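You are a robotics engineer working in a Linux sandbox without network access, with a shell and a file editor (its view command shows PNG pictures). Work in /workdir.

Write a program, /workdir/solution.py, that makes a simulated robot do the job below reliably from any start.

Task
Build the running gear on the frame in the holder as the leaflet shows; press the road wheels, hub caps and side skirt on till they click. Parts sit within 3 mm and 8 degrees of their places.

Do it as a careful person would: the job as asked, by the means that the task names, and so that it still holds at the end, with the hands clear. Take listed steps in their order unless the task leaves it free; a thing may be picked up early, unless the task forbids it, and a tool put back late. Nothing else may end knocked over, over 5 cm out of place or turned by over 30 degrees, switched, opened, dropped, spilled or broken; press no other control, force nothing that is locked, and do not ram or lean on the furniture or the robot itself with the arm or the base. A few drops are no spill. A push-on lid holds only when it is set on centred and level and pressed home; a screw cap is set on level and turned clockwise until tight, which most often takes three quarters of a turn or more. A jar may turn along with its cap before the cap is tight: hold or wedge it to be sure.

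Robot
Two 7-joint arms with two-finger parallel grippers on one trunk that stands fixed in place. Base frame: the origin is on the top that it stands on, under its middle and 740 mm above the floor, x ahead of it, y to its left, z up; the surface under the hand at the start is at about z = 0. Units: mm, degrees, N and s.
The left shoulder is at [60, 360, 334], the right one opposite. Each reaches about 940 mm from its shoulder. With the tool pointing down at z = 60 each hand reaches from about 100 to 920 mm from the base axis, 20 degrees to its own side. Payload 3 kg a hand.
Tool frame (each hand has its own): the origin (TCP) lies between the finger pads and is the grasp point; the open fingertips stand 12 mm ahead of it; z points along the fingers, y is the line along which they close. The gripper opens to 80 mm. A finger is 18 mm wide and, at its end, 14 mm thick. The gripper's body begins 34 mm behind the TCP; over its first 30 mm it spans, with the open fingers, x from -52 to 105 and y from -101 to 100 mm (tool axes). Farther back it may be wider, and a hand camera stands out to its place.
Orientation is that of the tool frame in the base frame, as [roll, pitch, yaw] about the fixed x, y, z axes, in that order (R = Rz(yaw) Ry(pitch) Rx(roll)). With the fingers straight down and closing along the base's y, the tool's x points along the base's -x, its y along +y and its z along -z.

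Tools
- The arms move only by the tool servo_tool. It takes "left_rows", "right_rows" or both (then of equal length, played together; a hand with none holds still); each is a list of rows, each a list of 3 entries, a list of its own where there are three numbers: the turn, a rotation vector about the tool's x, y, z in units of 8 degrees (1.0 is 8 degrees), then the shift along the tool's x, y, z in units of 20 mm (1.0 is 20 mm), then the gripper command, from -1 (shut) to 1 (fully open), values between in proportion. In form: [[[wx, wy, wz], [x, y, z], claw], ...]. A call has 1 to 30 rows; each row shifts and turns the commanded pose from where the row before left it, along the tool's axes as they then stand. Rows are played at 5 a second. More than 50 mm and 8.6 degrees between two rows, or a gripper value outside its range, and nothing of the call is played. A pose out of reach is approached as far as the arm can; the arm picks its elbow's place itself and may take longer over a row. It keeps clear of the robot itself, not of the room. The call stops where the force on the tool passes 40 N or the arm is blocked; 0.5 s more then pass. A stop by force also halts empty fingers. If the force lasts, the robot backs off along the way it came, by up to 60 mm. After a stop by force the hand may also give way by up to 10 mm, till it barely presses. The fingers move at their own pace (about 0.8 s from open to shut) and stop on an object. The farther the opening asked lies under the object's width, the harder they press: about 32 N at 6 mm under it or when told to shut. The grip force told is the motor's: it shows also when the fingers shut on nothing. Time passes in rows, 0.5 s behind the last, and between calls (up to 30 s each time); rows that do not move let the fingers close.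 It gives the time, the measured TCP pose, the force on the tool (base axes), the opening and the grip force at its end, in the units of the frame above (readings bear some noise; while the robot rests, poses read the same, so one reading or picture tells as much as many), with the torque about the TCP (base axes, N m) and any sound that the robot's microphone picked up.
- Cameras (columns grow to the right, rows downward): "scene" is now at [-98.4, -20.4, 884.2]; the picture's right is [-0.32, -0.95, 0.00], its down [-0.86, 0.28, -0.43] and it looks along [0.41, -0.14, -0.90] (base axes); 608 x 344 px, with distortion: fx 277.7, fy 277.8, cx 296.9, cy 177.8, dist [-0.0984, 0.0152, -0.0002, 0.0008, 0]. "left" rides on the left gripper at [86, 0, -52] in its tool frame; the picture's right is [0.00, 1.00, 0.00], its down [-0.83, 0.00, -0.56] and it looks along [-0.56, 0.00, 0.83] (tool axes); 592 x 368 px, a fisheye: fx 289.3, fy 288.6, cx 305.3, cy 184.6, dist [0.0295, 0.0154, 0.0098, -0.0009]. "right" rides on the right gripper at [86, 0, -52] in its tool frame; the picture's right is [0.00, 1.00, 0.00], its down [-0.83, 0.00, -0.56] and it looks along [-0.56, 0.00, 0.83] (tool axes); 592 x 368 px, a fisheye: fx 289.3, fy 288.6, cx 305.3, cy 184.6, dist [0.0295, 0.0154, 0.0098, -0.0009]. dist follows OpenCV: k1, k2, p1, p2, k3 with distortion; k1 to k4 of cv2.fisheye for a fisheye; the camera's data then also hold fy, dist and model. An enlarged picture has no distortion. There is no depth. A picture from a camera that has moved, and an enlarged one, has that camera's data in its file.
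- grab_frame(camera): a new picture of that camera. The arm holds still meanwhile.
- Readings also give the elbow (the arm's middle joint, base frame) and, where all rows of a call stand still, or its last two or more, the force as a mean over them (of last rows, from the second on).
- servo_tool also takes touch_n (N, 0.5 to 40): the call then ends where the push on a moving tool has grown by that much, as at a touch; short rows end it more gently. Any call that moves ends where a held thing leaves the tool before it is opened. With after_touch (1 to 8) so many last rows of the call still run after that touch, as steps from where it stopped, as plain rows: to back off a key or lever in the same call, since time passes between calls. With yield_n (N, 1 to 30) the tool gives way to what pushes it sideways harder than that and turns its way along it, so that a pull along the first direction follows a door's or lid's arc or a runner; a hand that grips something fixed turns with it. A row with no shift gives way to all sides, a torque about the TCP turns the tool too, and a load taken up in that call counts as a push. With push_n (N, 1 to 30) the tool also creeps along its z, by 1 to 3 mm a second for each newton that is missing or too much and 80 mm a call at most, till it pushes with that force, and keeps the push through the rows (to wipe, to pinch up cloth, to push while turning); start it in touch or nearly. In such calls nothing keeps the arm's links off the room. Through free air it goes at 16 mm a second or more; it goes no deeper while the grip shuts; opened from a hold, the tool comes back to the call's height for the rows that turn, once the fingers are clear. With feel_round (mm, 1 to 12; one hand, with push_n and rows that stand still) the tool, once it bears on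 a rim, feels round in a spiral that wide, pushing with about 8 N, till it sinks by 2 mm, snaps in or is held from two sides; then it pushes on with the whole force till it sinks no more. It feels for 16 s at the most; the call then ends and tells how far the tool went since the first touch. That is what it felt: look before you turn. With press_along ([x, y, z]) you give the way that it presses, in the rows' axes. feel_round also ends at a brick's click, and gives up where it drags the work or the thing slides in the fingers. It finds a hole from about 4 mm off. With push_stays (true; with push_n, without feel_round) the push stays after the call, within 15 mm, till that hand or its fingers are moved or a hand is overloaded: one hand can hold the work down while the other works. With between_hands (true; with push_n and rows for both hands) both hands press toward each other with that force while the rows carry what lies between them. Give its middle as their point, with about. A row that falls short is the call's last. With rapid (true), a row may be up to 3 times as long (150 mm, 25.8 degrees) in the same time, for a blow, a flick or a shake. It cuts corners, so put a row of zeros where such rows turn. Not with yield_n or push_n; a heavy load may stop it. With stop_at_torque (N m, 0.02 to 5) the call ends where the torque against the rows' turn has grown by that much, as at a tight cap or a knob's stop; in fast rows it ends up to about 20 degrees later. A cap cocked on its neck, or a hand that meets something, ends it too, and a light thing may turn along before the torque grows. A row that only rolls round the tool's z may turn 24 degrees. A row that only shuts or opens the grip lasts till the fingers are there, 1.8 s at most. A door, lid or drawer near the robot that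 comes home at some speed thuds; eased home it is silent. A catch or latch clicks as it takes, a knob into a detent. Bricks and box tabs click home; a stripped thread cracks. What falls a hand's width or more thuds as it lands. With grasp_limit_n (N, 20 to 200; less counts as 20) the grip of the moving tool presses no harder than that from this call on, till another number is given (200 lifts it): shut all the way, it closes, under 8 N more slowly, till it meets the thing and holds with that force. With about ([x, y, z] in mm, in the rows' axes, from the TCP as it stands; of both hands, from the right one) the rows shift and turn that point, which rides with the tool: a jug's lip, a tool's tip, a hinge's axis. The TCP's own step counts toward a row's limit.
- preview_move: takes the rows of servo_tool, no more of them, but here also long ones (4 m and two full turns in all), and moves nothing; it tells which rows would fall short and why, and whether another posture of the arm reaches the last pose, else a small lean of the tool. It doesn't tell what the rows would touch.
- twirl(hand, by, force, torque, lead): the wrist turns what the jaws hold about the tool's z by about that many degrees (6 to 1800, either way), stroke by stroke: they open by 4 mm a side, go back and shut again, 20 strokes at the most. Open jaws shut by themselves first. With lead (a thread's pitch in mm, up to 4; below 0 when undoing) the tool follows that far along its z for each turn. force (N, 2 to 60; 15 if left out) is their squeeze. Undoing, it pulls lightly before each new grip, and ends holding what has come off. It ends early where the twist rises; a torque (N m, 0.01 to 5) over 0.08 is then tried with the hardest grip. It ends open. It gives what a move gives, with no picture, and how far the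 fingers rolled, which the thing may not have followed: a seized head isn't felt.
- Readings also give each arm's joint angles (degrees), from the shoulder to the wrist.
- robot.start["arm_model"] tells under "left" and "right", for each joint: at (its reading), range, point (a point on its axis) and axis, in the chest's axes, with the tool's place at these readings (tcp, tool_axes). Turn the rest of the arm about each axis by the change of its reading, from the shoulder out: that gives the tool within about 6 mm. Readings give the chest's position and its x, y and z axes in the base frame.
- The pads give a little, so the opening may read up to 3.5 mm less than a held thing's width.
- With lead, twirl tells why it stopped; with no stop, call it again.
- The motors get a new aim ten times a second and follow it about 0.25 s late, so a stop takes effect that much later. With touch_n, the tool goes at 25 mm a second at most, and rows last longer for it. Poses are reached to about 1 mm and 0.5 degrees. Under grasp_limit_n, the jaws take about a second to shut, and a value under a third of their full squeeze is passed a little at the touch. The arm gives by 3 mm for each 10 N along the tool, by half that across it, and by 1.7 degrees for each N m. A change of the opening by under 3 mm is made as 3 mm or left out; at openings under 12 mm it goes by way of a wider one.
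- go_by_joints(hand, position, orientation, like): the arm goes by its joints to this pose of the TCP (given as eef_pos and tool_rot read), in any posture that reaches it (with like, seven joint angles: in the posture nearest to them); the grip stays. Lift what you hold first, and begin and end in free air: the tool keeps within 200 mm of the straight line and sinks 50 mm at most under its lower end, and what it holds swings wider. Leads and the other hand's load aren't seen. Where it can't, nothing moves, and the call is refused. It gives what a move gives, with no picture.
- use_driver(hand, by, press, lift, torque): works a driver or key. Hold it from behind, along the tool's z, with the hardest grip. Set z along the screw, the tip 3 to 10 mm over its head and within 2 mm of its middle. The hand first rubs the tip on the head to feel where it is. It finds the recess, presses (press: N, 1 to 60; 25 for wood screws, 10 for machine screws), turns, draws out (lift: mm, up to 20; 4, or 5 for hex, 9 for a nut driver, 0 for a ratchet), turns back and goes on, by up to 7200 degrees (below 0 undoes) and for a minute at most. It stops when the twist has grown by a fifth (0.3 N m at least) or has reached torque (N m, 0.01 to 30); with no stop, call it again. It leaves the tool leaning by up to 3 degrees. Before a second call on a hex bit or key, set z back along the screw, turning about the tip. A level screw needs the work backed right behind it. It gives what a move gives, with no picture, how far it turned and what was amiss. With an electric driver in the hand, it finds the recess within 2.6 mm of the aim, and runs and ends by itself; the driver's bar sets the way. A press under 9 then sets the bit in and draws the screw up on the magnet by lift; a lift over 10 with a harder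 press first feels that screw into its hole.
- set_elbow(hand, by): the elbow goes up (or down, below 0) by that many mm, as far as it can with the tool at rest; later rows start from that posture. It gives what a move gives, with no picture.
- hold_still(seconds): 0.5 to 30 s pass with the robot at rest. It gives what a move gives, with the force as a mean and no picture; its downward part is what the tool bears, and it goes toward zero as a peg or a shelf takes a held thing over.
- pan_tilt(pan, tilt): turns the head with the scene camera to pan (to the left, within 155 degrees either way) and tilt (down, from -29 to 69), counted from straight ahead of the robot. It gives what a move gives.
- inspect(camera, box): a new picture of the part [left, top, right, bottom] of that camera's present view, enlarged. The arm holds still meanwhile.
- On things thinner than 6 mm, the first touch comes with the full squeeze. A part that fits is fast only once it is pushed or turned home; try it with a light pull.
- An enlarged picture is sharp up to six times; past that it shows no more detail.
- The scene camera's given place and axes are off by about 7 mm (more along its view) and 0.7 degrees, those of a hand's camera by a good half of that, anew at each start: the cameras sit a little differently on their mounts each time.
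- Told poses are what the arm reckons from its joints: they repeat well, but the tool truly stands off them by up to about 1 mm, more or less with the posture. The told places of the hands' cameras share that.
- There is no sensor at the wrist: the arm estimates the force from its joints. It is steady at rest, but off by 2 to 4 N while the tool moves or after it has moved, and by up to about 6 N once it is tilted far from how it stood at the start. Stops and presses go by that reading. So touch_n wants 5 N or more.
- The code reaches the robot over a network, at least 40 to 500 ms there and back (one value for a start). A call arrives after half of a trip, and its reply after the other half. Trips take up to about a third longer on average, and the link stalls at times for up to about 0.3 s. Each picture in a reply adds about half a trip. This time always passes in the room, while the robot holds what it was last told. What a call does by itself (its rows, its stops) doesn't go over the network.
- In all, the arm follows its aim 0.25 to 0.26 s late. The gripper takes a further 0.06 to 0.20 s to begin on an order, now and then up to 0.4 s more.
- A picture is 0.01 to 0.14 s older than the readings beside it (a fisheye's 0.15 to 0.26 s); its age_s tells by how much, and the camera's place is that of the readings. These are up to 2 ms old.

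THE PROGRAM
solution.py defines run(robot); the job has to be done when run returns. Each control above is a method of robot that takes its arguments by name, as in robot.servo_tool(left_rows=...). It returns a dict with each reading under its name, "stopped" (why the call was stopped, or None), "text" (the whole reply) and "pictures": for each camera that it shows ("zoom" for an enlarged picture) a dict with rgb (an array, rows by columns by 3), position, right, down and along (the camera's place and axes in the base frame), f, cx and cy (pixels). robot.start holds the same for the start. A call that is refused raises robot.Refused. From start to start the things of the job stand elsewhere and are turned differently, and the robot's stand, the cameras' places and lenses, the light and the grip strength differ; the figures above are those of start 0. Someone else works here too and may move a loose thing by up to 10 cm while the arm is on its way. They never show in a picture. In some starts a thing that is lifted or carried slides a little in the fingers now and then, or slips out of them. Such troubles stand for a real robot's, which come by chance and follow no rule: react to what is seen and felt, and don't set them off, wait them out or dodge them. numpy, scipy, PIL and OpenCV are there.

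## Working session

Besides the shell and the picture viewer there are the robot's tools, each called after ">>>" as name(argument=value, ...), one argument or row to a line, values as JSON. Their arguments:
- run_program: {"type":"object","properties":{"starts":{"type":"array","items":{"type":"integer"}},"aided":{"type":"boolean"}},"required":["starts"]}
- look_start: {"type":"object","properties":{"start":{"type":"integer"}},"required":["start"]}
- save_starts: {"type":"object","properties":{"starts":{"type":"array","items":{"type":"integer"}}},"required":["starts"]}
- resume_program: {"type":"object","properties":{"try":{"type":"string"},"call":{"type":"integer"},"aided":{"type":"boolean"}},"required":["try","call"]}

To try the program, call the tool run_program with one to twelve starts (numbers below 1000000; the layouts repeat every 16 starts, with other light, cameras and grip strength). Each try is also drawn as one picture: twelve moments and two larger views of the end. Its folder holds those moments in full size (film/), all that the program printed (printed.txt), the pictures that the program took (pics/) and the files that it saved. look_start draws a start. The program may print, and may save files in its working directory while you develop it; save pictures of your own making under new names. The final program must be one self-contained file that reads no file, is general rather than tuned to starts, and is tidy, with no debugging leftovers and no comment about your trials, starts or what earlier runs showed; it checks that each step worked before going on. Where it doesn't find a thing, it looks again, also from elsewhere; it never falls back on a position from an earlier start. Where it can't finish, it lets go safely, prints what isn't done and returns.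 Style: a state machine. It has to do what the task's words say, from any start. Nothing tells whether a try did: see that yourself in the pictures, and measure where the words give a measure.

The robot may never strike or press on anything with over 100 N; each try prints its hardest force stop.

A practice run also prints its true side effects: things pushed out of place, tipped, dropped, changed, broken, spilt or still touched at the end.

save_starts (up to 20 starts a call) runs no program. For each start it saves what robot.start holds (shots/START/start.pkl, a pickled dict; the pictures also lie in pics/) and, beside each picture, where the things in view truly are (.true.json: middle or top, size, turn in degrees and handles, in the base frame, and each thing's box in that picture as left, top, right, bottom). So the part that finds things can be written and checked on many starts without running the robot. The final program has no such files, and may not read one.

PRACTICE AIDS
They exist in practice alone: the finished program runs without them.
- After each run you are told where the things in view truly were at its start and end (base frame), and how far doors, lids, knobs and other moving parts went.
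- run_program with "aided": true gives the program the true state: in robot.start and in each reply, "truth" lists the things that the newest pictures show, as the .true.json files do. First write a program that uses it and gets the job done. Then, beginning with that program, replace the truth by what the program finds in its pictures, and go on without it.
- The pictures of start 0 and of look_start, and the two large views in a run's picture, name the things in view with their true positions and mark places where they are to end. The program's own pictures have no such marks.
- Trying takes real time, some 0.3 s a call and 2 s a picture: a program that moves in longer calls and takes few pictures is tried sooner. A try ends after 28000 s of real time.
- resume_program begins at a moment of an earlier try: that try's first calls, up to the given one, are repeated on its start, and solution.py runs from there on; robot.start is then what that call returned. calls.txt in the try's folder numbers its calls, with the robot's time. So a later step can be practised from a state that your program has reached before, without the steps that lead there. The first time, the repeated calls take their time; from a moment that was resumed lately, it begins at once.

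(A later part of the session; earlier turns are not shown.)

```bash
cd /workdir; cat dev/dbg.py dev/fake.py dev/stat.py dev/sm.sh dev/lg.sh dev/sub.py dev/dv.py; sh dev/mk.sh dev/dbg.py; ls runs/024_start33 | head -20
```

```text
# ---- development logging
import pickle as _pk
_LOG = open('log.txt', 'w')
def _l(*a): print(*a, file=_LOG, flush=True)
np.set_printoptions(suppress=True, precision=1, linewidth=250)
_NOW = [0.0]; _N = [0]
class _Rob:
    def __init__(s, r): s._r = r; s.start = r.start; s.Refused = r.Refused
    def __getattr__(s, n):
        f = getattr(s._r, n)
        def g(**k):
            r = f(**k); _N[0] += 1
            _NOW[0] = r.get('time', _NOW[0])
            if n == 'servo_tool':
                side = 'left' if 'left_rows' in k else 'right'
                opt = {a: b for a, b in k.items() if 'rows' not in a}
                if r['stopped'] or r.get('heard') or opt:
                    _l(f"      #{_N[0]} {opt} pos {np.array(r[side+'_eef_pos'])} F {np.array(r[side+'_force'])} gap {r[side+'_finger_gap']} heard {r.get('heard')} stop {str(r['stopped'])[:110]}")
            if n == 'go_by_joints' and (r['stopped'] or r.get('heard')): _l(f"      #{_N[0]} joints {k['hand']} stop {str(r['stopped'])[:100]} heard {r.get('heard')}")
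            if n == 'preview_move' and 'every row is in reach' not in r['text']: _l('      preview', r['text'][:200])
            return r
        return g
def _wrap(name):
    f = getattr(Job, name)
    def g(self):
        n0 = _N[0]; r = f(self); p = self.plan
        x = ''
        if name == 'choose' and p: x = f"{self.seat.name if self.seat else ''} {p.purpose.name} {p.arm.name} part {p.part.at[:4]} start {p.start()} open {p.opening:.0f} room {p.room:.1f} goal {p.goal[:4]}"
        elif name in ('search', 'approach', 'recover', 'sweep'): x = ' '.join(f"{q.kind.name[:4]}{q.at[:3 if q.kind.is_round else 4]}" for q in (self.table.loose if name == 'search' else self.fresh))
        elif name == 'calibrate': x = f"{[(a.frame, a.mount) for a in self.arms]} leaflet {self.table.leaflet}"
        elif p: x = f"at {p.arm.at} gap {p.arm.gap} tw {int(p.arm.is_twisted)}" + (f" part-seat {(composed(p.arm.at, self.held) - self.seat_pose())[:3]}" if self.held is not None else '')
        _l(f"{_NOW[0]:6.1f} #{n0}-{_N[0]} {name} -> {r.name} {x}")
        return r
    setattr(Job, name, g)
for _s in State:
    if hasattr(Job, _s.name.lower()): _wrap(_s.name.lower())
_fit = fit_thing
def fit_thing(view, kind, guess, spread, span, *a):
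    r = _fit(view, kind, guess, spread, span, *a)
    if a: _l(f"      fit {kind.name} guess {guess} -> {np.round(r[0], 2).tolist()} sup {r[1]:.2f} inview {r[2]:.2f}")
    return r
def run(robot):
    job = Job(_Rob(robot))
    try: job.run()
    finally: _pk.dump({a.name: (a.frame, a.mount, a.cast) for a in job.arms} | {'scene': (job.table.frame, job.head_mount, job.head_cast)}, open('cal.pkl', 'wb'))

# ---- development: made-up slips
import random as _rd
_play = Arm.play
_FAKE = {'on': False}
def _fplay(self, rows, **o):
    if _FAKE['on'] and len(rows) > 5 and not o:
        _FAKE['on'] = False
        k = _rd.randrange(1, min(len(rows) - 2, 25))
        rows = [[r[0], r[1], (self.gap + 5) / 40 - 1 if i >= k else r[2]] for i, r in enumerate(rows[:k + 3])]
        _play(self, rows)
        r = _play(self, [[[0, 0, 0], [0, 0, 0], -1]])
        _l(f"      FAKE slip at row {k} hand {np.array(r[self.name + '_eef_pos'])}")
        return r | {'stopped': 'fake'}
    return _play(self, rows, **o)
Arm.play = _fplay
_carry = Job.carry
_done = set()
def _fcarry(self):
    if not _done: _rd.seed(int(abs(self.robot.start['left_eef_pos'][0]) * 10) + SEED)
    if self.seat.name not in _done:
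        _done.add(self.seat.name); _FAKE['on'] = _rd.random() < CHANCE(self.seat.kind)
    r = _carry(self); _FAKE['on'] = False
    return r
Job.carry = _fcarry

# ---- development: drop every part once and leave it
SEED = 1; CHANCE = lambda kind: 1.0
_rec = Job.recover
def _frec(self):
    arm = self.arm
    if self.held is None or self.still_holds(): return _rec(self)
    self.held = None; arm.grip(70); arm.rise_to(LOOK_HEIGHT, rest=2)
    r = self.robot.grab_frame(camera=arm.name)
    name = {'road wheel': 'big road wheel', 'idler': 'smooth idler', 'sprocket': 'toothed sprocket', 'track': 'moulded track'}.get(self.seat.kind.name, self.seat.kind.name)
    T = r['truth']; T = T.get('things', T) if isinstance(T, dict) else T
    T = [t for t in T if t['name'] == name and not any(apart(t['centre'], q) < 3 for q in _SEEN) and not any(p.kind is self.seat.kind and apart(t['centre'], p.at) < 8 for p in self.table.loose)]
    t = min(T, key=lambda t: apart(t['centre'], arm.at), default=None)
    if t:
        _SEEN.append(t['centre']); _l(f"DROP {name} hand {np.round(arm.at[:2] - self.table.frame[:2])} at {np.round(np.array(t['centre']) - self.table.frame[:3])} z {t['foot_top_z']} {({k: v for k, v in t.items() if k not in ('name', 'centre', 'foot_top_z', 'box', 'size')})}")
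    else: _l(f"DROP {name} unseen")
    self.seat.is_filled = True; self.visits.clear(); self.fresh = []
    return State.CHOOSE
_SEEN = []
Job.recover = _frec
Job.inspect = lambda self: State.WITHDRAW
#!/bin/sh
# sm.sh NNN: one line per try, with the unusual transitions
for r in /workdir/runs/$1_*; do
 echo "$(basename $r) t=$(tail -1 $r/log.txt | cut -c1-7) $(tail -1 $r/printed.txt | cut -c1-80) | $(grep -E -- '-> (RECOVER|SET_DOWN|TAMP|SWEEP|DRAG|SURVEY)|choose -> SEARCH|insert -> CARRY' $r/log.txt | awk '{printf "%d:%s>%s ", $1,$3,$5}' | cut -c1-400) feel=$(grep -c feel_round $r/log.txt) tw=$(grep -c 'tw 1' $r/log.txt) lim=$(grep -c 'passed its limit' $r/log.txt) prev=$(grep -c preview $r/log.txt)"
done
#!/bin/sh
# lg.sh RUN FROM_TIME [N]: the log from that time on, without the routine lines
awk -v t=$2 '$1+0>=t && $2 ~ /^#/ {p=1} p' /workdir/runs/$1/log.txt | grep -v "touch_n': 7.0.*stop None" | awk '/^ *fit /{n++; if(n>1) next} !/^ *fit /{n=0} 1' | sed 's/  */ /g; s/the force on the tool//; s/the commanded pose.*//; s/stopped in //' | cut -c1-210 | head -${3:-60}
def sub(p,*pairs):
    p='/workdir/dev/src/'+p; s=open(p).read()
    for a,b in pairs:
        assert a in s,(p,a)
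        s=s.replace(a,b)
    open(p,'w').write(s)
def between(p,a,b,new):
    p='/workdir/dev/src/'+p; s=open(p).read(); i=s.index(a); j=s.index(b,i)
    open(p,'w').write(s[:i]+new+s[j:])
# offline helpers
import pickle, json, glob, os, sys, time
from PIL import Image, ImageDraw
for f in sorted(glob.glob('/workdir/dev/src/[a-e]_*.py')): exec(compile(open(f).read(), f, 'exec'))
np.set_printoptions(suppress=True, precision=2, linewidth=200)
def pk(path):
    return list(pickle.load(open(path,'rb'))['pictures'].values())[0]
def draw(view, edges, at, scale=1, box=None, reach=.5):
    im = cv2.resize(view.picture['rgb'], None, fx=scale, fy=scale, interpolation=cv2.INTER_CUBIC)
    allp=[]
    for t in tracings(view, edges, at):
        t.follow(at, reach); m=t.misfit(at)
        for p, tr, mm in zip(t.pixels(at), t.trust, m):
            q=(p+.5)*scale-.5; allp.append(q)
            cv2.circle(im, (int(round(q[0]*16)), int(round(q[1]*16))), 20, (0,255,0) if tr>.5 and abs(mm)<2.5 else (255,0,0), -1, cv2.LINE_AA, 4)
    if box and allp:
        c=(np.min(allp,0)+np.max(allp,0))/2
        im=cv2.getRectSubPix(im,(box,box),(float(round(c[0])),float(round(c[1]))))
    return im
def sheet(ims, cols, name='a', labels=None, rot=True):
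    h=max(i.shape[0] for i in ims); w=max(i.shape[1] for i in ims)
    M=np.zeros(((len(ims)+cols-1)//cols*h, cols*w, 3), np.uint8)
    for k,i in enumerate(ims):
        if i.ndim==2: i=np.dstack([i]*3)
        i=np.ascontiguousarray(i[::-1,::-1] if rot else i)
        if labels: cv2.putText(i,labels[k],(3,14),cv2.FONT_HERSHEY_SIMPLEX,.45,(255,255,0),1,cv2.LINE_AA)
        M[k//cols*h:k//cols*h+i.shape[0], k%cols*w:k%cols*w+i.shape[1]]=i
    Image.fromarray(M).save(f'/workdir/pics/{name}.png')
def load(run,name):
    p=json.load(open(f'/workdir/runs/{run}/pics/{name}.json')); p['rgb']=np.array(Image.open(f'/workdir/runs/{run}/pics/{name}.png').convert('RGB'))
    for k in('position','right','down','along'): p[k]=np.array(p[k])
    return p
def cal(run): return pickle.load(open(f'/workdir/runs/{run}/cal.pkl','rb'))
def hand_of(p):
    # hand pose from a hand camera's wide picture
    y=p['right']; a=p['along']; d=p['down']; ang=np.arctan2(.56,.83)
    zt=np.cos(ang)*a-np.sin(ang)*d; xt=np.cross(y,zt)
    return p['position']-86*xt+52*zt, np.column_stack([-xt,y,-zt])
cal.pkl
calls.txt
film
film.png
log.txt
pics
printed.txt
solution.py
```

View /workdir/start0/pics/000_scene.png

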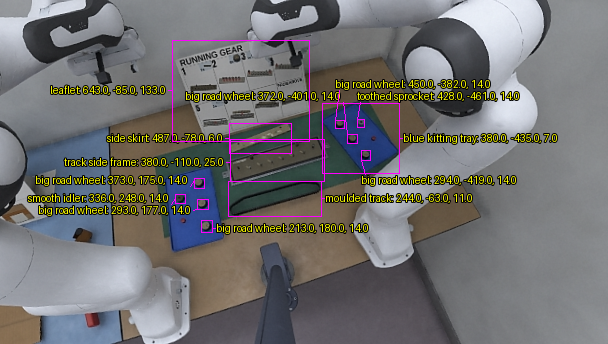

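>>> run_program(
  starts=[48,49,50,51,52,53,54,55,56,57,58,59],
)

```text
start 48: the program ran to its end; ended at 513 s after 344 calls; force stops 1, the hardest at 40 N; side effects: none; picture: runs/025_start48/film.png
truly, at the start (base frame, mm): smooth idler middle [336.0, 248.0, 14.0], turned -92.0 degrees; toothed sprocket middle [428.0, -461.0, 14.0], turned -76.0 degrees; moulded track middle [244.0, -63.0, 11.0], turned 88.0 degrees; big road wheel middle [213.0, 180.0, 14.0], turned -92.0 degrees; big road wheel middle [293.0, 177.0, 14.0], turned -92.0 degrees; big road wheel middle [373.0, 175.0, 14.0], turned -92.0 degrees; big road wheel middle [294.0, -419.0, 14.0], turned -76.0 degrees; big road wheel middle [372.0, -400.0, 14.0], turned -76.0 degrees; big road wheel middle [450.0, -381.0, 14.0], turned -76.0 degrees; hub cap middle [350.0, -480.0, 11.0], turned -76.0 degrees; side skirt middle [487.0, -78.0, 6.0], turned -83.0 degrees; leaflet middle [643.0, -85.0, 133.0], turned -89.0 degrees; track side frame middle [380.0, -110.0, 25.0], turned -90.0 degrees; blue kitting tray middle [294.0, 213.0, 7.0], turned -92.0 degrees; blue kitting tray middle [381.0, -435.0, 7.0], turned -76.0 degrees
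truly, at the end (base frame, mm): smooth idler middle [381.0, 29.0, 23.0], turned -91.0 degrees; toothed sprocket middle [382.0, -249.0, 23.0], turned -80.0 degrees; moulded track middle [374.0, -110.0, 23.0], turned -90.0 degrees; big road wheel middle [369.0, -170.0, 23.0], turned -92.0 degrees; big road wheel middle [369.0, -50.0, 23.0], turned -92.0 degrees; big road wheel middle [369.0, -90.0, 23.0], turned -92.0 degrees; big road wheel middle [369.0, -210.0, 23.0], turned -107.0 degrees; big road wheel middle [369.0, -10.0, 23.0], turned -60.0 degrees; big road wheel middle [369.0, -130.0, 23.0], turned -76.0 degrees; hub cap middle [381.0, -249.0, 37.0], turned -92.0 degrees; hub cap middle [381.0, 29.0, 37.0], turned -75.0 degrees; side skirt middle [400.0, -110.0, 38.0], turned -90.0 degrees
The running gear is complete.

start 49: the program ran to its end; ended at 479 s after 346 calls; force stops 0; side effects: none; picture: runs/025_start49/film.png
truly, at the start (base frame, mm): smooth idler middle [423.0, 333.0, 14.0], turned -87.0 degrees; toothed sprocket middle [463.0, -362.0, 14.0], turned -85.0 degrees; moulded track middle [184.0, 42.0, 9.0], turned 93.0 degrees; big road wheel middle [308.0, 254.0, 14.0], turned -87.0 degrees; big road wheel middle [388.0, 259.0, 14.0], turned -87.0 degrees; big road wheel middle [468.0, 264.0, 14.0], turned -87.0 degrees; big road wheel middle [338.0, -301.0, 14.0], turned -85.0 degrees; big road wheel middle [417.0, -294.0, 14.0], turned -85.0 degrees; big road wheel middle [497.0, -287.0, 14.0], turned -85.0 degrees; hub cap middle [343.0, 328.0, 11.0], turned -87.0 degrees; hub cap middle [384.0, -369.0, 11.0], turned -85.0 degrees; side skirt middle [501.0, 15.0, 6.0], turned 98.0 degrees; leaflet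 middle [650.0, 10.0, 133.0], turned -91.0 degrees; blue kitting tray middle [385.0, 295.0, 7.0], turned -87.0 degrees; track side frame middle [380.0, -10.0, 25.0], turned -90.0 degrees
truly, at the end (base frame, mm): smooth idler middle [381.0, 129.0, 23.0], turned -89.0 degrees; toothed sprocket middle [381.0, -149.0, 23.0], turned -80.0 degrees; moulded track middle [374.0, -10.0, 23.0], turned -90.0 degrees; big road wheel middle [369.0, -110.0, 23.0], turned -102.0 degrees; big road wheel middle [369.0, 10.0, 23.0], turned -86.0 degrees; big road wheel middle [369.0, 50.0, 23.0], turned -85.0 degrees; big road wheel middle [369.0, -70.0, 23.0], turned -72.0 degrees; big road wheel middle [369.0, 90.0, 23.0], turned -68.0 degrees; big road wheel middle [369.0, -30.0, 23.0], turned -85.0 degrees; hub cap middle [381.0, 129.0, 37.0], turned -87.0 degrees; hub cap middle [381.0, -149.0, 37.0], turned -85.0 degrees; side skirt middle [400.0, -10.0, 38.0], turned -90.0 degrees; blue kitting tray middle [420.0, -330.0, 7.0], turned -85.0 degrees
The running gear is complete.

start 50: the program ran to its end; ended at 436 s after 324 calls; force stops 0; side effects: none; picture: runs/025_start50/film.png
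truly, at the start (base frame, mm): smooth idler middle [398.0, 272.0, 14.0], turned -112.0 degrees; toothed sprocket middle [515.0, -436.0, 14.0], turned -87.0 degrees; moulded track middle [132.0, -104.0, 9.0], turned -97.0 degrees; big road wheel middle [259.0, 250.0, 14.0], turned -112.0 degrees; big road wheel middle [334.0, 221.0, 14.0], turned -112.0 degrees; big road wheel middle [408.0, 191.0, 14.0], turned -112.0 degrees; big road wheel middle [391.0, -370.0, 14.0], turned -87.0 degrees; big road wheel middle [471.0, -366.0, 14.0], turned -87.0 degrees; big road wheel middle [551.0, -362.0, 14.0], turned -87.0 degrees; hub cap middle [323.0, 302.0, 11.0], turned -112.0 degrees; hub cap middle [435.0, -440.0, 11.0], turned -87.0 degrees; side skirt middle [465.0, -63.0, 6.0], turned -82.0 degrees; leaflet middle [648.0, -59.0, 133.0], turned -92.0 degrees; track side frame middle [380.0, -60.0, 25.0], turned -90.0 degrees; blue kitting tray middle [347.0, 254.0, 7.0], turned -112.0 degrees
truly, at the end (base frame, mm): smooth idler middle [381.0, 79.0, 23.0], turned -112.0 degrees; toothed sprocket middle [381.0, -199.0, 23.0], turned -96.0 degrees; moulded track middle [374.0, -60.0, 23.0], turned -90.0 degrees; big road wheel middle [369.0, -120.0, 23.0], turned -112.0 degrees; big road wheel middle [369.0, -160.0, 23.0], turned -114.0 degrees; big road wheel middle [369.0, -40.0, 23.0], turned -112.0 degrees; big road wheel middle [369.0, 0.0, 23.0], turned -87.0 degrees; big road wheel middle [369.0, 40.0, 23.0], turned -71.0 degrees; big road wheel middle [369.0, -80.0, 23.0], turned -87.0 degrees; hub cap middle [381.0, -199.0, 37.0], turned -107.0 degrees; hub cap middle [381.0, 79.0, 37.0], turned -85.0 degrees; side skirt middle [400.0, -60.0, 38.0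], turned -90.0 degrees
The running gear is complete.

start 51: the program ran to its end; ended at 452 s after 338 calls; force stops 0; side effects: none; picture: runs/025_start51/film.png
truly, at the start (base frame, mm): smooth idler middle [466.0, 369.0, 14.0], turned -82.0 degrees; toothed sprocket middle [420.0, -396.0, 14.0], turned -86.0 degrees; moulded track middle [130.0, -7.0, 9.0], turned -81.0 degrees; big road wheel middle [357.0, 282.0, 14.0], turned -82.0 degrees; big road wheel middle [436.0, 293.0, 14.0], turned -82.0 degrees; big road wheel middle [515.0, 303.0, 14.0], turned -82.0 degrees; big road wheel middle [296.0, -332.0, 14.0], turned -86.0 degrees; big road wheel middle [375.0, -327.0, 14.0], turned -86.0 degrees; big road wheel middle [455.0, -322.0, 14.0], turned -86.0 degrees; hub cap middle [387.0, 359.0, 11.0], turned -82.0 degrees; hub cap middle [340.0, -401.0, 11.0], turned -86.0 degrees; side skirt middle [284.0, 13.0, 6.0], turned -84.0 degrees; leaflet middle [644.0, -17.0, 133.0], turned -89.0 degrees; blue kitting tray middle [431.0, 328.0, 7.0], turned -82.0 degrees; track side frame middle [380.0, -10.0, 25.0], turned -90.0 degrees
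truly, at the end (base frame, mm): smooth idler middle [381.0, 128.0, 23.0], turned -82.0 degrees; toothed sprocket middle [381.0, -149.0, 23.0], turned -96.0 degrees; moulded track middle [375.0, -10.0, 23.0], turned -90.0 degrees; big road wheel middle [369.0, 10.0, 23.0], turned -82.0 degrees; big road wheel middle [369.0, 50.0, 23.0], turned -82.0 degrees; big road wheel middle [369.0, 90.0, 23.0], turned -65.0 degrees; big road wheel middle [369.0, -110.0, 23.0], turned -102.0 degrees; big road wheel middle [369.0, -30.0, 23.0], turned -86.0 degrees; big road wheel middle [369.0, -70.0, 23.0], turned -86.0 degrees; hub cap middle [381.0, 129.0, 37.0], turned -104.0 degrees; hub cap middle [381.0, -149.0, 37.0], turned -87.0 degrees; side skirt middle [400.0, -10.0, 38.0], turned -90.0 degrees; blue kitting tray middle [378.0, -363.0, 7.0], turned -86.0 degrees; blue kitting tray middle [431.0, 328.0, 7.0], turned -82.0 degrees
The running gear is complete.

start 52: the program ran to its end; ended at 537 s after 332 calls; force stops 1, the hardest at 40 N; side effects: none; picture: runs/025_start52/film.png
truly, at the start (base frame, mm): smooth idler middle [317.0, 344.0, 14.0], turned -70.0 degrees; toothed sprocket middle [482.0, -399.0, 14.0], turned -96.0 degrees; moulded track middle [199.0, -12.0, 10.0], turned 113.0 degrees; big road wheel middle [230.0, 235.0, 14.0], turned -70.0 degrees; big road wheel middle [305.0, 263.0, 14.0], turned -70.0 degrees; big road wheel middle [380.0, 291.0, 14.0], turned -70.0 degrees; big road wheel middle [370.0, -316.0, 14.0], turned -96.0 degrees; big road wheel middle [450.0, -324.0, 14.0], turned -96.0 degrees; big road wheel middle [529.0, -332.0, 14.0], turned -96.0 degrees; hub cap middle [242.0, 316.0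, 11.0], turned -70.0 degrees; hub cap middle [402.0, -391.0, 11.0], turned -96.0 degrees; side skirt middle [497.0, 62.0, 6.0], turned -95.0 degrees; leaflet middle [648.0, -10.0, 133.0], turned -90.0 degrees; blue kitting tray middle [292.0, 297.0, 7.0], turned -70.0 degrees; track side frame middle [380.0, -10.0, 25.0], turned -90.0 degrees; red tape gun middle [158.0, 704.0, 29.0], turned 10.0 degrees
truly, at the end (base frame, mm): smooth idler middle [382.0, 128.0, 23.0], turned -71.0 degrees; toothed sprocket middle [381.0, -149.0, 23.0], turned -96.0 degrees; moulded track middle [375.0, -12.0, 23.0], turned -90.0 degrees; big road wheel middle [369.0, -70.0, 23.0], turned -70.0 degrees; big road wheel middle [369.0, -110.0, 23.0], turned -87.0 degrees; big road wheel middle [369.0, 10.0, 23.0], turned -71.0 degrees; big road wheel middle [369.0, 50.0, 23.0], turned -96.0 degrees; big road wheel middle [369.0, 90.0, 23.0], turned -80.0 degrees; big road wheel middle [369.0, -30.0, 23.0], turned -97.0 degrees; hub cap middle [381.0, -149.0, 37.0], turned -114.0 degrees; hub cap middle [381.0, 129.0, 37.0], turned -99.0 degrees; side skirt middle [400.0, -11.0, 38.0], turned -90.0 degrees; blue kitting tray middle [446.0, -360.0, 7.0], turned -96.0 degrees
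The running gear is complete.

start 53: the program ran to its end; ended at 460 s after 354 calls; force stops 0; side effects: none; picture: runs/025_start53/film.png
truly, at the start (base frame, mm): smooth idler middle [444.0, 389.0, 14.0], turned -92.0 degrees; toothed sprocket middle [364.0, -421.0, 14.0], turned -120.0 degrees; moulded track middle [231.0, -29.0, 11.0], turned -76.0 degrees; big road wheel middle [322.0, 321.0, 14.0], turned -92.0 degrees; big road wheel middle [402.0, 318.0, 14.0], turned -92.0 degrees; big road wheel middle [482.0, 315.0, 14.0], turned -92.0 degrees; big road wheel middle [296.0, -298.0, 14.0], turned -120.0 degrees; big road wheel middle [365.0, -338.0, 14.0], turned -120.0 degrees; big road wheel middle [435.0, -379.0, 14.0], turned -120.0 degrees; hub cap middle [364.0, 392.0, 11.0], turned -92.0 degrees; hub cap middle [295.0, -381.0, 11.0], turned -120.0 degrees; side skirt middle [464.0, -3.0, 6.0], turned -84.0 degrees; leaflet middle [644.0, -6.0, 133.0], turned -91.0 degrees; blue kitting tray middle [403.0, 354.0, 7.0], turned -92.0 degrees; track side frame middle [380.0, -10.0, 25.0], turned -90.0 degrees; red tape gun middle [158.0, 704.0, 29.0], turned 10.0 degrees
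truly, at the end (base frame, mm): smooth idler middle [382.0, 129.0, 23.0], turned -92.0 degrees; toothed sprocket middle [382.0, -149.0, 23.0], turned -104.0 degrees; moulded track middle [375.0, -10.0, 23.0], turned -90.0 degrees; big road wheel middle [369.0, -110.0, 23.0], turned -109.0 degrees; big road wheel middle [369.0, 50.0, 23.0], turned -92.0 degrees; big road wheel middle [369.0, 90.0, 23.0], turned -76.0 degrees; big road wheel middle [369.0, -70.0, 23.0], turned -120.0 degrees; big road wheel middle [369.0, 10.0, 23.0], turned -120.0 degrees; big road wheel middle [369.0, -30.0, 23.0], turned -133.0 degrees; hub cap middle [381.0, 129.0, 37.0], turned -92.0 degrees; hub cap middle [381.0, -149.0, 37.0], turned -120.0 degrees; side skirt middle [400.0, -10.0, 38.0], turned -90.0 degrees; blue kitting tray middle [403.0, 354.0, 7.0], turned -92.0 degrees; blue kitting tray middle [347.0, -370.0, 7.0], turned -120.0 degrees
The running gear is complete.

start 54: the program ran to its end; ended at 537 s after 326 calls; force stops 0; side effects: none; picture: runs/025_start54/film.png
truly, at the start (base frame, mm): smooth idler middle [454.0, 385.0, 14.0], turned -74.0 degrees; toothed sprocket middle [371.0, -367.0, 14.0], turned -91.0 degrees; moulded track middle [202.0, 4.0, 10.0], turned 90.0 degrees; big road wheel middle [359.0, 283.0, 14.0], turned -74.0 degrees; big road wheel middle [436.0, 305.0, 14.0], turned -74.0 degrees; big road wheel middle [513.0, 326.0, 14.0], turned -74.0 degrees; big road wheel middle [253.0, -293.0, 14.0], turned -91.0 degrees; big road wheel middle [333.0, -294.0, 14.0], turned -91.0 degrees; big road wheel middle [413.0, -296.0, 14.0], turned -91.0 degrees; hub cap middle [377.0, 363.0, 11.0], turned -74.0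 degrees; side skirt middle [510.0, -26.0, 6.0], turned -92.0 degrees; leaflet middle [648.0, -10.0, 133.0], turned -90.0 degrees; blue kitting tray middle [426.0, 339.0, 7.0], turned -74.0 degrees; track side frame middle [380.0, -10.0, 25.0], turned -90.0 degrees
truly, at the end (base frame, mm): smooth idler middle [381.0, 128.0, 23.0], turned -74.0 degrees; toothed sprocket middle [381.0, -149.0, 23.0], turned -96.0 degrees; moulded track middle [374.0, -9.0, 23.0], turned -90.0 degrees; big road wheel middle [369.0, 10.0, 23.0], turned -74.0 degrees; big road wheel middle [369.0, 50.0, 23.0], turned -75.0 degrees; big road wheel middle [369.0, 90.0, 23.0], turned -58.0 degrees; big road wheel middle [369.0, -110.0, 23.0], turned -77.0 degrees; big road wheel middle [369.0, -70.0, 23.0], turned -91.0 degrees; big road wheel middle [369.0, -30.0, 23.0], turned -91.0 degrees; hub cap middle [381.0, 129.0, 37.0], turned -74.0 degrees; hub cap middle [381.0, -149.0, 37.0], turned -91.0 degrees; side skirt middle [400.0, -10.0, 38.0], turned -90.0 degrees; blue kitting tray middle [426.0, 339.0, 7.0], turned -74.0 degrees
The running gear is complete.

start 55: the program ran to its end; ended at 469 s after 315 calls; force stops 0; side effects: none; picture: runs/025_start55/film.png
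truly, at the start (base frame, mm): smooth idler middle [537.0, 396.0, 14.0], turned -99.0 degrees; toothed sprocket middle [336.0, -332.0, 14.0], turned -98.0 degrees; moulded track middle [238.0, -9.0, 11.0], turned 104.0 degrees; big road wheel middle [408.0, 344.0, 14.0], turned -99.0 degrees; big road wheel middle [487.0, 331.0, 14.0], turned -99.0 degrees; big road wheel middle [566.0, 319.0, 14.0], turned -99.0 degrees; big road wheel middle [226.0, -245.0, 14.0], turned -98.0 degrees; big road wheel middle [305.0, -255.0, 14.0], turned -98.0 degrees; big road wheel middle [385.0, -266.0, 14.0], turned -98.0 degrees; hub cap middle [458.0, 409.0, 11.0], turned -99.0 degrees; side skirt middle [484.0, 39.0, 6.0], turned -83.0 degrees; leaflet middle [639.0, -16.0, 133.0], turned -90.0 degrees; track side frame middle [380.0, 40.0, 25.0], turned -90.0 degrees; blue kitting tray middle [492.0, 367.0, 7.0], turned -99.0 degrees
truly, at the end (base frame, mm): smooth idler middle [382.0, 179.0, 23.0], turned -99.0 degrees; toothed sprocket middle [382.0, -99.0, 23.0], turned -96.0 degrees; moulded track middle [375.0, 40.0, 23.0], turned -90.0 degrees; big road wheel middle [369.0, 60.0, 23.0], turned -99.0 degrees; big road wheel middle [370.0, 100.0, 23.0], turned -110.0 degrees; big road wheel middle [370.0, 140.0, 23.0], turned -83.0 degrees; big road wheel middle [369.0, -60.0, 23.0], turned -98.0 degrees; big road wheel middle [369.0, -20.0, 23.0], turned -98.0 degrees; big road wheel middle [369.0, 20.0, 23.0], turned -98.0 degrees; hub cap middle [382.0, 179.0, 37.0], turned -102.0 degrees; hub cap middle [381.0, -99.0, 37.0], turned -72.0 degrees; side skirt middle [400.0, 40.0, 38.0], turned -90.0 degrees
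The running gear is complete.

start 56: the program ran to its end; ended at 460 s after 315 calls; force stops 0; side effects: none; picture: runs/025_start56/film.png
truly, at the start (base frame, mm): smooth idler middle [340.0, 373.0, 14.0], turned -83.0 degrees; toothed sprocket middle [324.0, -377.0, 14.0], turned -101.0 degrees; moulded track middle [233.0, 3.0, 11.0], turned -92.0 degrees; big road wheel middle [229.0, 287.0, 14.0], turned -83.0 degrees; big road wheel middle [309.0, 297.0, 14.0], turned -83.0 degrees; big road wheel middle [388.0, 307.0, 14.0], turned -83.0 degrees; big road wheel middle [221.0, -283.0, 14.0], turned -101.0 degrees; big road wheel middle [299.0, -298.0, 14.0], turned -101.0 degrees; big road wheel middle [378.0, -314.0, 14.0], turned -101.0 degrees; hub cap middle [260.0, 364.0, 11.0], turned -83.0 degrees; side skirt middle [478.0, 73.0, 6.0], turned -94.0 degrees; leaflet middle [642.0, -16.0, 133.0], turned -92.0 degrees; track side frame middle [380.0, -10.0, 25.0], turned -90.0 degrees; blue kitting tray middle [304.0, 333.0, 7.0], turned -83.0 degrees
truly, at the end (base frame, mm): smooth idler middle [381.0, 129.0, 23.0], turned -83.0 degrees; toothed sprocket middle [381.0, -149.0, 23.0], turned -96.0 degrees; moulded track middle [374.0, -11.0, 23.0], turned -90.0 degrees; big road wheel middle [369.0, -110.0, 23.0], turned -127.0 degrees; big road wheel middle [370.0, 90.0, 23.0], turned -67.0 degrees; big road wheel middle [369.0, 10.0, 23.0], turned -82.0 degrees; big road wheel middle [369.0, -70.0, 23.0], turned -73.0 degrees; big road wheel middle [369.0, -30.0, 23.0], turned -104.0 degrees; big road wheel middle [369.0, 50.0, 23.0], turned -103.0 degrees; hub cap middle [382.0, 129.0, 37.0], turned -132.0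 degrees; hub cap middle [381.0, -149.0, 37.0], turned -44.0 degrees; side skirt middle [400.0, -10.0, 38.0], turned -90.0 degrees
The running gear is complete.

start 57: the program ran to its end; ended at 579 s after 393 calls; force stops 1, the hardest at 40 N; side effects: none; picture: runs/025_start57/film.png
truly, at the start (base frame, mm): smooth idler middle [357.0, 362.0, 14.0], turned -69.0 degrees; toothed sprocket middle [408.0, -406.0, 14.0], turned -92.0 degrees; moulded track middle [230.0, -55.0, 11.0], turned -92.0 degrees; big road wheel middle [271.0, 251.0, 14.0], turned -69.0 degrees; big road wheel middle [346.0, 280.0, 14.0], turned -69.0 degrees; big road wheel middle [420.0, 309.0, 14.0], turned -69.0 degrees; big road wheel middle [291.0, -330.0, 14.0], turned -92.0 degrees; big road wheel middle [371.0, -333.0, 14.0], turned -92.0 degrees; big road wheel middle [451.0, -335.0, 14.0], turned -92.0 degrees; hub cap middle [282.0, 332.0, 11.0], turned -69.0 degrees; hub cap middle [328.0, -403.0, 11.0], turned -92.0 degrees; side skirt middle [495.0, 37.0, 6.0], turned 88.0 degrees; leaflet middle [650.0, -41.0, 133.0], turned -90.0 degrees; blue kitting tray middle [332.0, 313.0, 7.0], turned -69.0 degrees; track side frame middle [380.0, -10.0, 25.0], turned -90.0 degrees
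truly, at the end (base frame, mm): smooth idler middle [382.0, 129.0, 23.0], turned -74.0 degrees; toothed sprocket middle [381.0, -149.0, 23.0], turned -98.0 degrees; moulded track middle [375.0, -10.0, 23.0], turned -90.0 degrees; big road wheel middle [369.0, -30.0, 23.0], turned -75.0 degrees; big road wheel middle [369.0, 90.0, 23.0], turned -66.0 degrees; big road wheel middle [369.0, 50.0, 23.0], turned -69.0 degrees; big road wheel middle [369.0, -70.0, 23.0], turned -105.0 degrees; big road wheel middle [369.0, -110.0, 23.0], turned -90.0 degrees; big road wheel middle [369.0, 10.0, 23.0], turned -92.0 degrees; hub cap middle [381.0, 129.0, 37.0], turned -71.0 degrees; hub cap middle [381.0, -149.0, 37.0], turned -92.0 degrees; side skirt middle [400.0, -10.0, 38.0], turned -90.0 degrees; blue kitting tray middle [370.0, -369.0, 7.0], turned -92.0 degrees
The running gear is complete.

start 58: the program ran to its end; ended at 505 s after 349 calls; force stops 0; side effects: none; picture: runs/025_start58/film.png
truly, at the start (base frame, mm): smooth idler middle [437.0, 356.0, 14.0], turned -100.0 degrees; toothed sprocket middle [315.0, -369.0, 14.0], turned -93.0 degrees; moulded track middle [120.0, 72.0, 9.0], turned 85.0 degrees; big road wheel middle [306.0, 307.0, 14.0], turned -100.0 degrees; big road wheel middle [385.0, 292.0, 14.0], turned -100.0 degrees; big road wheel middle [463.0, 277.0, 14.0], turned -100.0 degrees; big road wheel middle [199.0, -290.0, 14.0], turned -93.0 degrees; big road wheel middle [279.0, -295.0, 14.0], turned -93.0 degrees; big road wheel middle [359.0, -300.0, 14.0], turned -93.0 degrees; hub cap middle [359.0, 370.0, 11.0], turned -100.0 degrees; side skirt middle [427.0, -96.0, 6.0], turned 104.0 degrees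; leaflet middle [597.0, -30.0, 133.0], turned -92.0 degrees; blue kitting tray middle [391.0, 327.0, 7.0], turned -100.0 degrees; track side frame middle [330.0, -10.0, 25.0], turned -90.0 degrees
truly, at the end (base frame, mm): smooth idler middle [331.0, 129.0, 23.0], turned -101.0 degrees; toothed sprocket middle [331.0, -149.0, 23.0], turned -94.0 degrees; moulded track middle [324.0, -9.0, 23.0], turned -90.0 degrees; big road wheel middle [319.0, -70.0, 23.0], turned -103.0 degrees; big road wheel middle [319.0, 50.0, 23.0], turned -103.0 degrees; big road wheel middle [319.0, 90.0, 23.0], turned -88.0 degrees; big road wheel middle [319.0, -110.0, 23.0], turned -123.0 degrees; big road wheel middle [319.0, -30.0, 23.0], turned -94.0 degrees; big road wheel middle [319.0, 10.0, 23.0], turned -94.0 degrees; hub cap middle [331.0, 129.0, 37.0], turned -104.0 degrees; hub cap middle [331.0, -149.0, 37.0], turned -35.0 degrees; side skirt middle [350.0, -10.0, 38.0], turned -90.0 degrees; blue kitting tray middle [391.0, 327.0, 7.0], turned -100.0 degrees
The running gear is complete.

start 59: the program ran to its end; ended at 477 s after 352 calls; force stops 1, the hardest at 40 N; side effects: none; picture: runs/025_start59/film.png
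truly, at the start (base frame, mm): smooth idler middle [395.0, 376.0, 14.0], turned -85.0 degrees; toothed sprocket middle [443.0, -406.0, 14.0], turned -101.0 degrees; moulded track middle [191.0, 50.0, 10.0], turned -88.0 degrees; big road wheel middle [281.0, 294.0, 14.0], turned -85.0 degrees; big road wheel middle [361.0, 301.0, 14.0], turned -85.0 degrees; big road wheel middle [441.0, 307.0, 14.0], turned -85.0 degrees; big road wheel middle [340.0, -312.0, 14.0], turned -101.0 degrees; big road wheel middle [418.0, -327.0, 14.0], turned -101.0 degrees; big road wheel middle [497.0, -343.0, 14.0], turned -101.0 degrees; hub cap middle [315.0, 369.0, 11.0], turned -85.0 degrees; side skirt middle [488.0, -75.0, 6.0], turned -93.0 degrees; leaflet middle [639.0, 7.0, 133.0], turned -92.0 degrees; track side frame middle [380.0, -10.0, 25.0], turned -90.0 degrees; blue kitting tray middle [358.0, 336.0, 7.0], turned -85.0 degrees
truly, at the end (base frame, mm): smooth idler middle [381.0, 128.0, 23.0], turned -68.0 degrees; toothed sprocket middle [381.0, -149.0, 23.0], turned -126.0 degrees; moulded track middle [374.0, -9.0, 23.0], turned -90.0 degrees; big road wheel middle [369.0, -110.0, 23.0], turned -100.0 degrees; big road wheel middle [369.0, 10.0, 23.0], turned -84.0 degrees; big road wheel middle [369.0, 50.0, 23.0], turned -85.0 degrees; big road wheel middle [369.0, -70.0, 23.0], turned -103.0 degrees; big road wheel middle [369.0, 90.0, 23.0], turned -86.0 degrees; big road wheel middle [369.0, -30.0, 23.0], turned -104.0 degrees; hub cap middle [381.0, -149.0, 37.0], turned -84.0 degrees; hub cap middle [381.0, 129.0, 37.0], turned -83.0 degrees; side skirt middle [400.0, -10.0, 38.0], turned -90.0 degrees; blue kitting tray middle [411.0, -363.0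, 7.0], turned -101.0 degrees
The running gear is complete.
```

```bash
cd /workdir; sh dev/sm.sh 025; grep -h "passed its limit" runs/025_*/log.txt | cut -c1-200
```

```text
025_start48 t= 512.3  The running gear is complete. | 242:carry>SET_DOWN 466:choose>DRAG  feel=0 tw=0 lim=1 prev=0
025_start49 t= 479.0  The running gear is complete. | 402:choose>DRAG 428:carry>SET_DOWN  feel=0 tw=9 lim=0 prev=0
025_start50 t= 435.8  The running gear is complete. |  feel=2 tw=0 lim=0 prev=0
025_start51 t= 451.7  The running gear is complete. | 356:carry>SET_DOWN  feel=3 tw=0 lim=0 prev=0
025_start52 t= 535.5  The running gear is complete. | 468:choose>DRAG  feel=1 tw=0 lim=1 prev=0
025_start53 t= 459.9  The running gear is complete. | 413:choose>DRAG  feel=2 tw=0 lim=0 prev=0
025_start54 t= 536.2  The running gear is complete. | 481:choose>DRAG  feel=1 tw=0 lim=0 prev=0
025_start55 t= 467.8  The running gear is complete. | 419:choose>DRAG  feel=0 tw=0 lim=0 prev=0
025_start56 t= 459.3  The running gear is complete. |  feel=2 tw=1 lim=0 prev=1
025_start57 t= 578.3  The running gear is complete. | 400:carry>SET_DOWN 495:choose>DRAG 522:carry>SET_DOWN  feel=2 tw=5 lim=1 prev=0
025_start58 t= 505.0  The running gear is complete. | 227:carry>SET_DOWN 451:carry>SET_DOWN  feel=0 tw=0 lim=0 prev=0
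025_start59 t= 476.7  The running gear is complete. | 263:carry>RECOVER 434:grasp>RECOVER 444:grasp>RECOVER  feel=3 tw=1 lim=1 prev=0
      #337 {} pos [ 399.1 -124.6   47.3] F [ 0.6  1.  -0.3] gap 33.2 heard None stop stopped in row 2 (right hand): the force on the tool passed its limit at 40 N (the readings are from after the
      #325 {} pos [399.1   3.6  47.8] F [0.2 0.1 0.3] gap 33.0 heard None stop stopped in row 2 (left hand): the force on the tool passed its limit at 40 N (the readings are from after the 
      #159 {} pos [368.7 -70.1  33.8] F [ 0.5  0.2 -0.6] gap 30.2 heard None stop stopped in row 2 (left hand): the force on the tool passed its limit at 40 N (the readings are from after the 
      #46 {} pos [368.7  10.1  27.7] F [ 0. -1.  0.] gap 31.0 heard None stop stopped in row 2 (left hand): the force on the tool passed its limit at 40 N (the readings are from after the 
```

View /workdir/runs/025_start57/film.png

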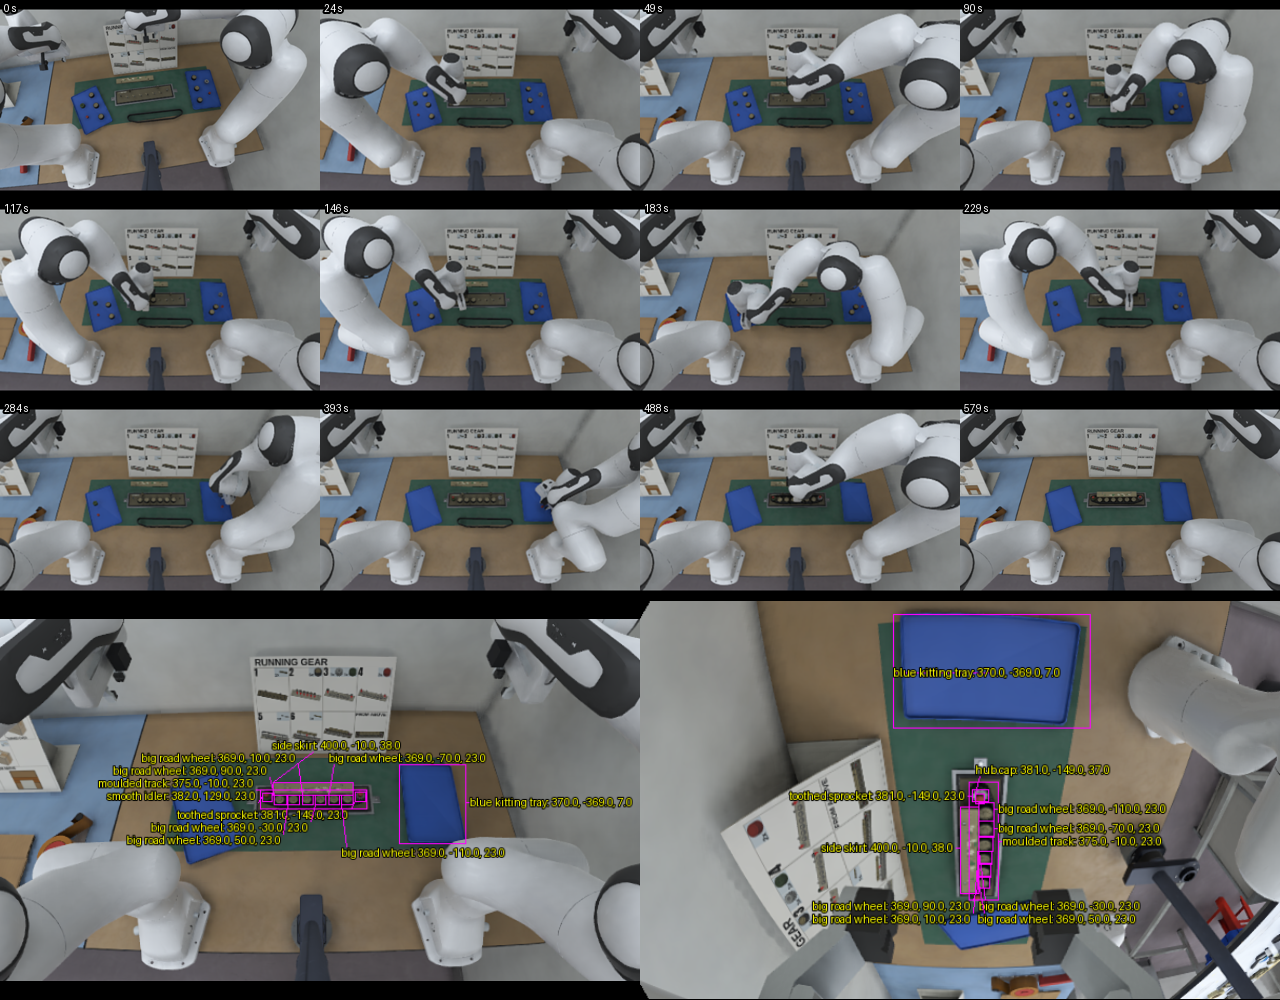

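```bash
cd /workdir; sh dev/lg.sh 025_start59 245 22; echo; sh dev/lg.sh 025_start59 425 24; echo; grep -B6 -A3 "passed its limit" runs/025_start59/log.txt | cut -c1-330
```

```text
 246.2 #168-169 insert -> PRESS at [ 369. -111.7 31.1 74.2 0.1 0.2] gap 31.3 tw 0 part-seat [0. 0.1 1.3]
 #170 {'push_n': 25} pos [ 368.9 -111.4 29.2] F [-5.7 -2.4 22.9] gap 31.0 heard snap stop None
 249.6 #169-171 press -> RELEASE at [ 368.6 -111.5 29.2 74.3 -0.3 0.1] gap 31.0 tw 0 part-seat [-0.3 0.4 -0.6]
 252.9 #171-174 release -> CHECK at [ 369.2 -112.3 84.3 73.8 0.2 -0.1] gap 40.0 tw 0
 fit road wheel guess [ 368.3 -110.6 15. -0. 0. 0. ] -> [367.87, -111.64, 15.68, -0.03, 0.0, 0.0] sup 1.00 inview 1.00
 252.9 #174-175 check -> CHOOSE at [ 369.2 -112.3 84.3 73.8 0.2 -0.1] gap 40.0 tw 0
 252.9 #175-176 choose -> APPROACH sprocket SEAT right part [ 441.3 -406.3 6. -20.8] start [ 441.3 -406.3 20.5 84.2 0. 0. ] open 44 room 23.1 goal [ 380.4 -149.1 15. -15. ]
 256.0 #176-178 approach -> CHOOSE spro[ 442.5 -407.3 6.1] hub [ 364.2 -391.2 5.9]
 256.0 #178-179 choose -> GRASP sprocket SEAT right part [ 442.5 -407.3 6.1 -20.8] start [ 442.5 -407.3 20.6 84.2 0. 0. ] open 44 room 24.0 goal [ 380.4 -149.1 15. -15. ]
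 261.9 #179-183 grasp -> CARRY at [ 442.8 -407.2 20.9 84.1 -0.1 -0.3] gap 27.0 tw 0 part-seat [ 62.6 -257.6 -8.9]
 #184 {} pos [ 425.3 -337.6 74.9] F [0.4 0.4 0.6] gap 0.0 heard None stop row 4 (right hand): the held thing left the tool; 
 263.2 #183-184 carry -> RECOVER at [ 425.3 -337.6 74.9 85.7 0.1 -0.4] gap 0.0 tw 0 part-seat [ 45.2 -188. 45.1]
 265.9 #184-187 recover -> CHOOSE spro[ 472.3 -421.4 6. ] hub [ 364.4 -390.9 5.9]
 265.9 #187-188 choose -> APPROACH sprocket SEAT right part [ 472.3 -421.4 6. -10.8] start [ 472.3 -421.4 20.5 94.2 0. 0. ] open 44 room 14.5 goal [ 380.4 -149.1 15. -15. ]
 268.8 #188-190 approach -> CHOOSE spro[ 472.5 -421.8 6.1] hub [ 364.3 -390.8 5.9]
 268.8 #190-191 choose -> GRASP sprocket SEAT right part [ 472.5 -421.8 6.1 -10.9] start [ 472.5 -421.8 20.6 94.1 0. 0. ] open 44 room 14.6 goal [ 380.4 -149.1 15. -15. ]
 274.9 #191-195 grasp -> CARRY at [ 473.3 -422.1 21.2 94.3 0.2 -0.6] gap 27.0 tw 0 part-seat [ 93.2 -272.5 -8.9]
 277.9 #195-196 carry -> ALIGN at [ 380.1 -149. 61.7 89.8 0.3 -0.5] gap 27.0 tw 0 part-seat [ 0. 0.5 31.6]
 fit sprocket guess [ 0. 0. -15.1 -105. 0. 0. ] -> [0.44, 1.09, -14.85, -105.34, -0.24, 0.0] sup 0.94 inview 1.00
 285.4 #196-203 align -> INSERT at [ 381.7 -150. 54. 89.8 -0.1 0. ] gap 27.0 tw 0 part-seat [ 0.4 -0.1 24.3]
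 #204 {'touch_n': 9} pos [ 381.7 -150.1 45.1] F [-1. -0.7 0.9] gap 27.0 heard None stop row 7 (right hand):  changed by as much as was asked; 
 #205 {'push_n': 10, 'feel_round': 3} pos [ 380.5 -149.4 30.7] F [ 1.4 -0.6 2.8] gap 27.0 heard None stop row 8 (right hand): it sank and bears again, or is held from two sides; 

 427.9 #308-310 approach -> CHOOSE side[486.9 -76.2 2. -3.2]
 427.9 #310-311 choose -> GRASP side skirt SEAT right part [486.9 -76.2 2. -3.2] start [486.1 -91.1 15.5 86.8 0. 0. ] open 50 room 7.5 goal [399.4 -10.1 33. -0. ]
 #316 {'touch_n': 7.0} pos [486.2 -90.8 21.7] F [0.6 0.8 0.5] gap 49.9 heard None stop row 5 (right hand):  changed by as much as was asked; 
 434.7 #311-316 grasp -> RECOVER at [486.2 -90.8 21.7 86.8 -0.3 -0.7] gap 49.9 tw 0
 437.3 #316-319 recover -> CHOOSE side[486.9 -76.1 2. -3.1]
 437.3 #319-320 choose -> GRASP side skirt SEAT right part [486.9 -76.1 2. -3.1] start [486.1 -91.1 15.5 86.9 0. 0. ] open 50 room 7.5 goal [399.4 -10.1 33. -0. ]
 #325 {'touch_n': 7.0} pos [486.8 -91.6 20. ] F [-0.3 -0.1 1.3] gap 49.9 heard None stop row 5 (right hand):  changed by as much as was asked; 
 444.4 #320-325 grasp -> RECOVER at [486.8 -91.6 20. 86.9 0.1 0. ] gap 49.9 tw 0
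 447.0 #325-328 recover -> CHOOSE side[486.9 -76.2 2. -3.1]
 447.0 #328-329 choose -> GRASP side skirt SEAT right part [486.9 -76.2 2. -3.1] start [486.1 -91.2 15.5 86.9 0. 0. ] open 50 room 7.5 goal [399.4 -10.1 33. -0. ]
 453.3 #329-333 grasp -> CARRY at [485.7 -91.4 15.7 86.8 0.1 -0.3] gap 33.3 tw 0 part-seat [ 87.3 -65.8 -31. ]
 455.5 #333-334 carry -> ALIGN at [398.7 -25.3 82.8 90. 0.1 -0.1] gap 33.3 tw 0 part-seat [-0.6 0.3 36.1]
 fit side skirt guess [ 15. 0. -13.7 -90. 0. 0. ] -> [15.62, 0.9, -14.47, -90.16, -0.0, 0.0] sup 0.79 inview 0.54
 463.2 #334-342 align -> INSERT at [400.7 -26.6 58. 90.5 0.1 0. ] gap 33.3 tw 0 part-seat [ 0.4 -0.4 10.5]
 #343 {'touch_n': 9} pos [400.6 -26.4 48.1] F [0. 0.6 4.2] gap 33.3 heard None stop None
 465.2 #342-343 insert -> PRESS at [400.6 -26.4 48.1 90.3 -0.1 -0.2] gap 33.3 tw 0 part-seat [ 0.4 -0.1 0.6]
 #344 {'push_n': 25} pos [400.4 -26.6 47.1] F [-4.9 -4.9 22.4] gap 33.3 heard snap stop None
 468.5 #343-345 press -> RELEASE at [400.4 -26.5 47.1 90.3 -0.2 -0.1] gap 33.3 tw 0 part-seat [ 0.1 -0.2 -0.3]
 472.8 #345-348 release -> CHECK at [400.6 -26.6 83.6 90.2 -0.2 -0.1] gap 42.3 tw 0
 fit side skirt guess [399.4 -10.1 33. -0. 0. 0. ] -> [399.65, -10.14, 32.92, 0.08, 0.0, 0.0] sup 1.00 inview 1.00
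 476.7 #348-351 check -> CHOOSE at [ 399.6 -380.4 449.6 90. -0.2 -0.1] gap 42.3 tw 0
 476.7 #351-351 choose -> INSPECT SEAT right part [486.9 -76.2 2. -3.1] start [486.1 -91.2 15.5 86.9 0. 0. ] open 50 room 7.5 goal [399.4 -10.1 33. -0. ]
 fit road wheel guess [368.4 10. 15. -0. 0. 0. ] -> [368.36, 9.87, 15.21, -0.02, 0.0, 0.0] sup 1.00 inview 1.00
 476.7 #351-352 inspect -> WITHDRAW at [ 399.6 -380.4 449.6 90. -0.2 -0.1] gap 42.3 tw 0

      fit road wheel guess [   0.     0.   -14.2 -270.     6.     0. ] -> [0.52, 0.52, -14.41, -270.0, 0.31, 0.0] sup 1.00 inview 1.00
      fit road wheel guess [   0.     0.   -14.2 -270.    -6.     0. ] -> [-5.04, 0.48, -12.01, -270.0, -4.2, 0.0] sup 0.75 inview 1.00
  75.8 #40-43 align -> INSERT at [368.2  11.3  41.9 -89.9  -0.1  -0. ] gap 31.3 tw 0 part-seat [ 0.2  0.1 12.4]
      #44 {'touch_n': 9} pos [367.9  10.6  30.8] F [ 0.1 -1.   1. ] gap 31.3 heard None stop stopped in row 7 (left hand): the force on the tool changed by as much as was asked; the commanded pose now li
  78.0 #43-44 insert -> PRESS at [367.9  10.6  30.8 -89.9  -0.1  -0. ] gap 31.3 tw 0 part-seat [-0.1 -0.6  1.3]
      #45 {'push_n': 25} pos [368.5  10.1  27.8] F [-6.3  3.  24. ] gap 31.0 heard snap stop None
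      #46 {} pos [368.7  10.1  27.7] F [ 0. -1.  0.] gap 31.0 heard None stop stopped in row 2 (left hand): the force on the tool passed its limit at 40 N (the readings are from after the 
  81.1 #44-46 press -> RELEASE at [368.7  10.1  27.7 -90.1  -0.3   0.1] gap 31.0 tw 0 part-seat [ 0.7 -1.1 -1.8]
  84.5 #46-49 release -> CHECK at [368.4  10.6  84.4 -90.1  -0.3   0.1] gap 40.0 tw 0
      fit road wheel guess [368.6  10.5  15.   -0.    0.    0. ] -> [368.95, 10.61, 15.42, -0.01, 0.0, 0.0] sup 1.00 inview 1.00
```

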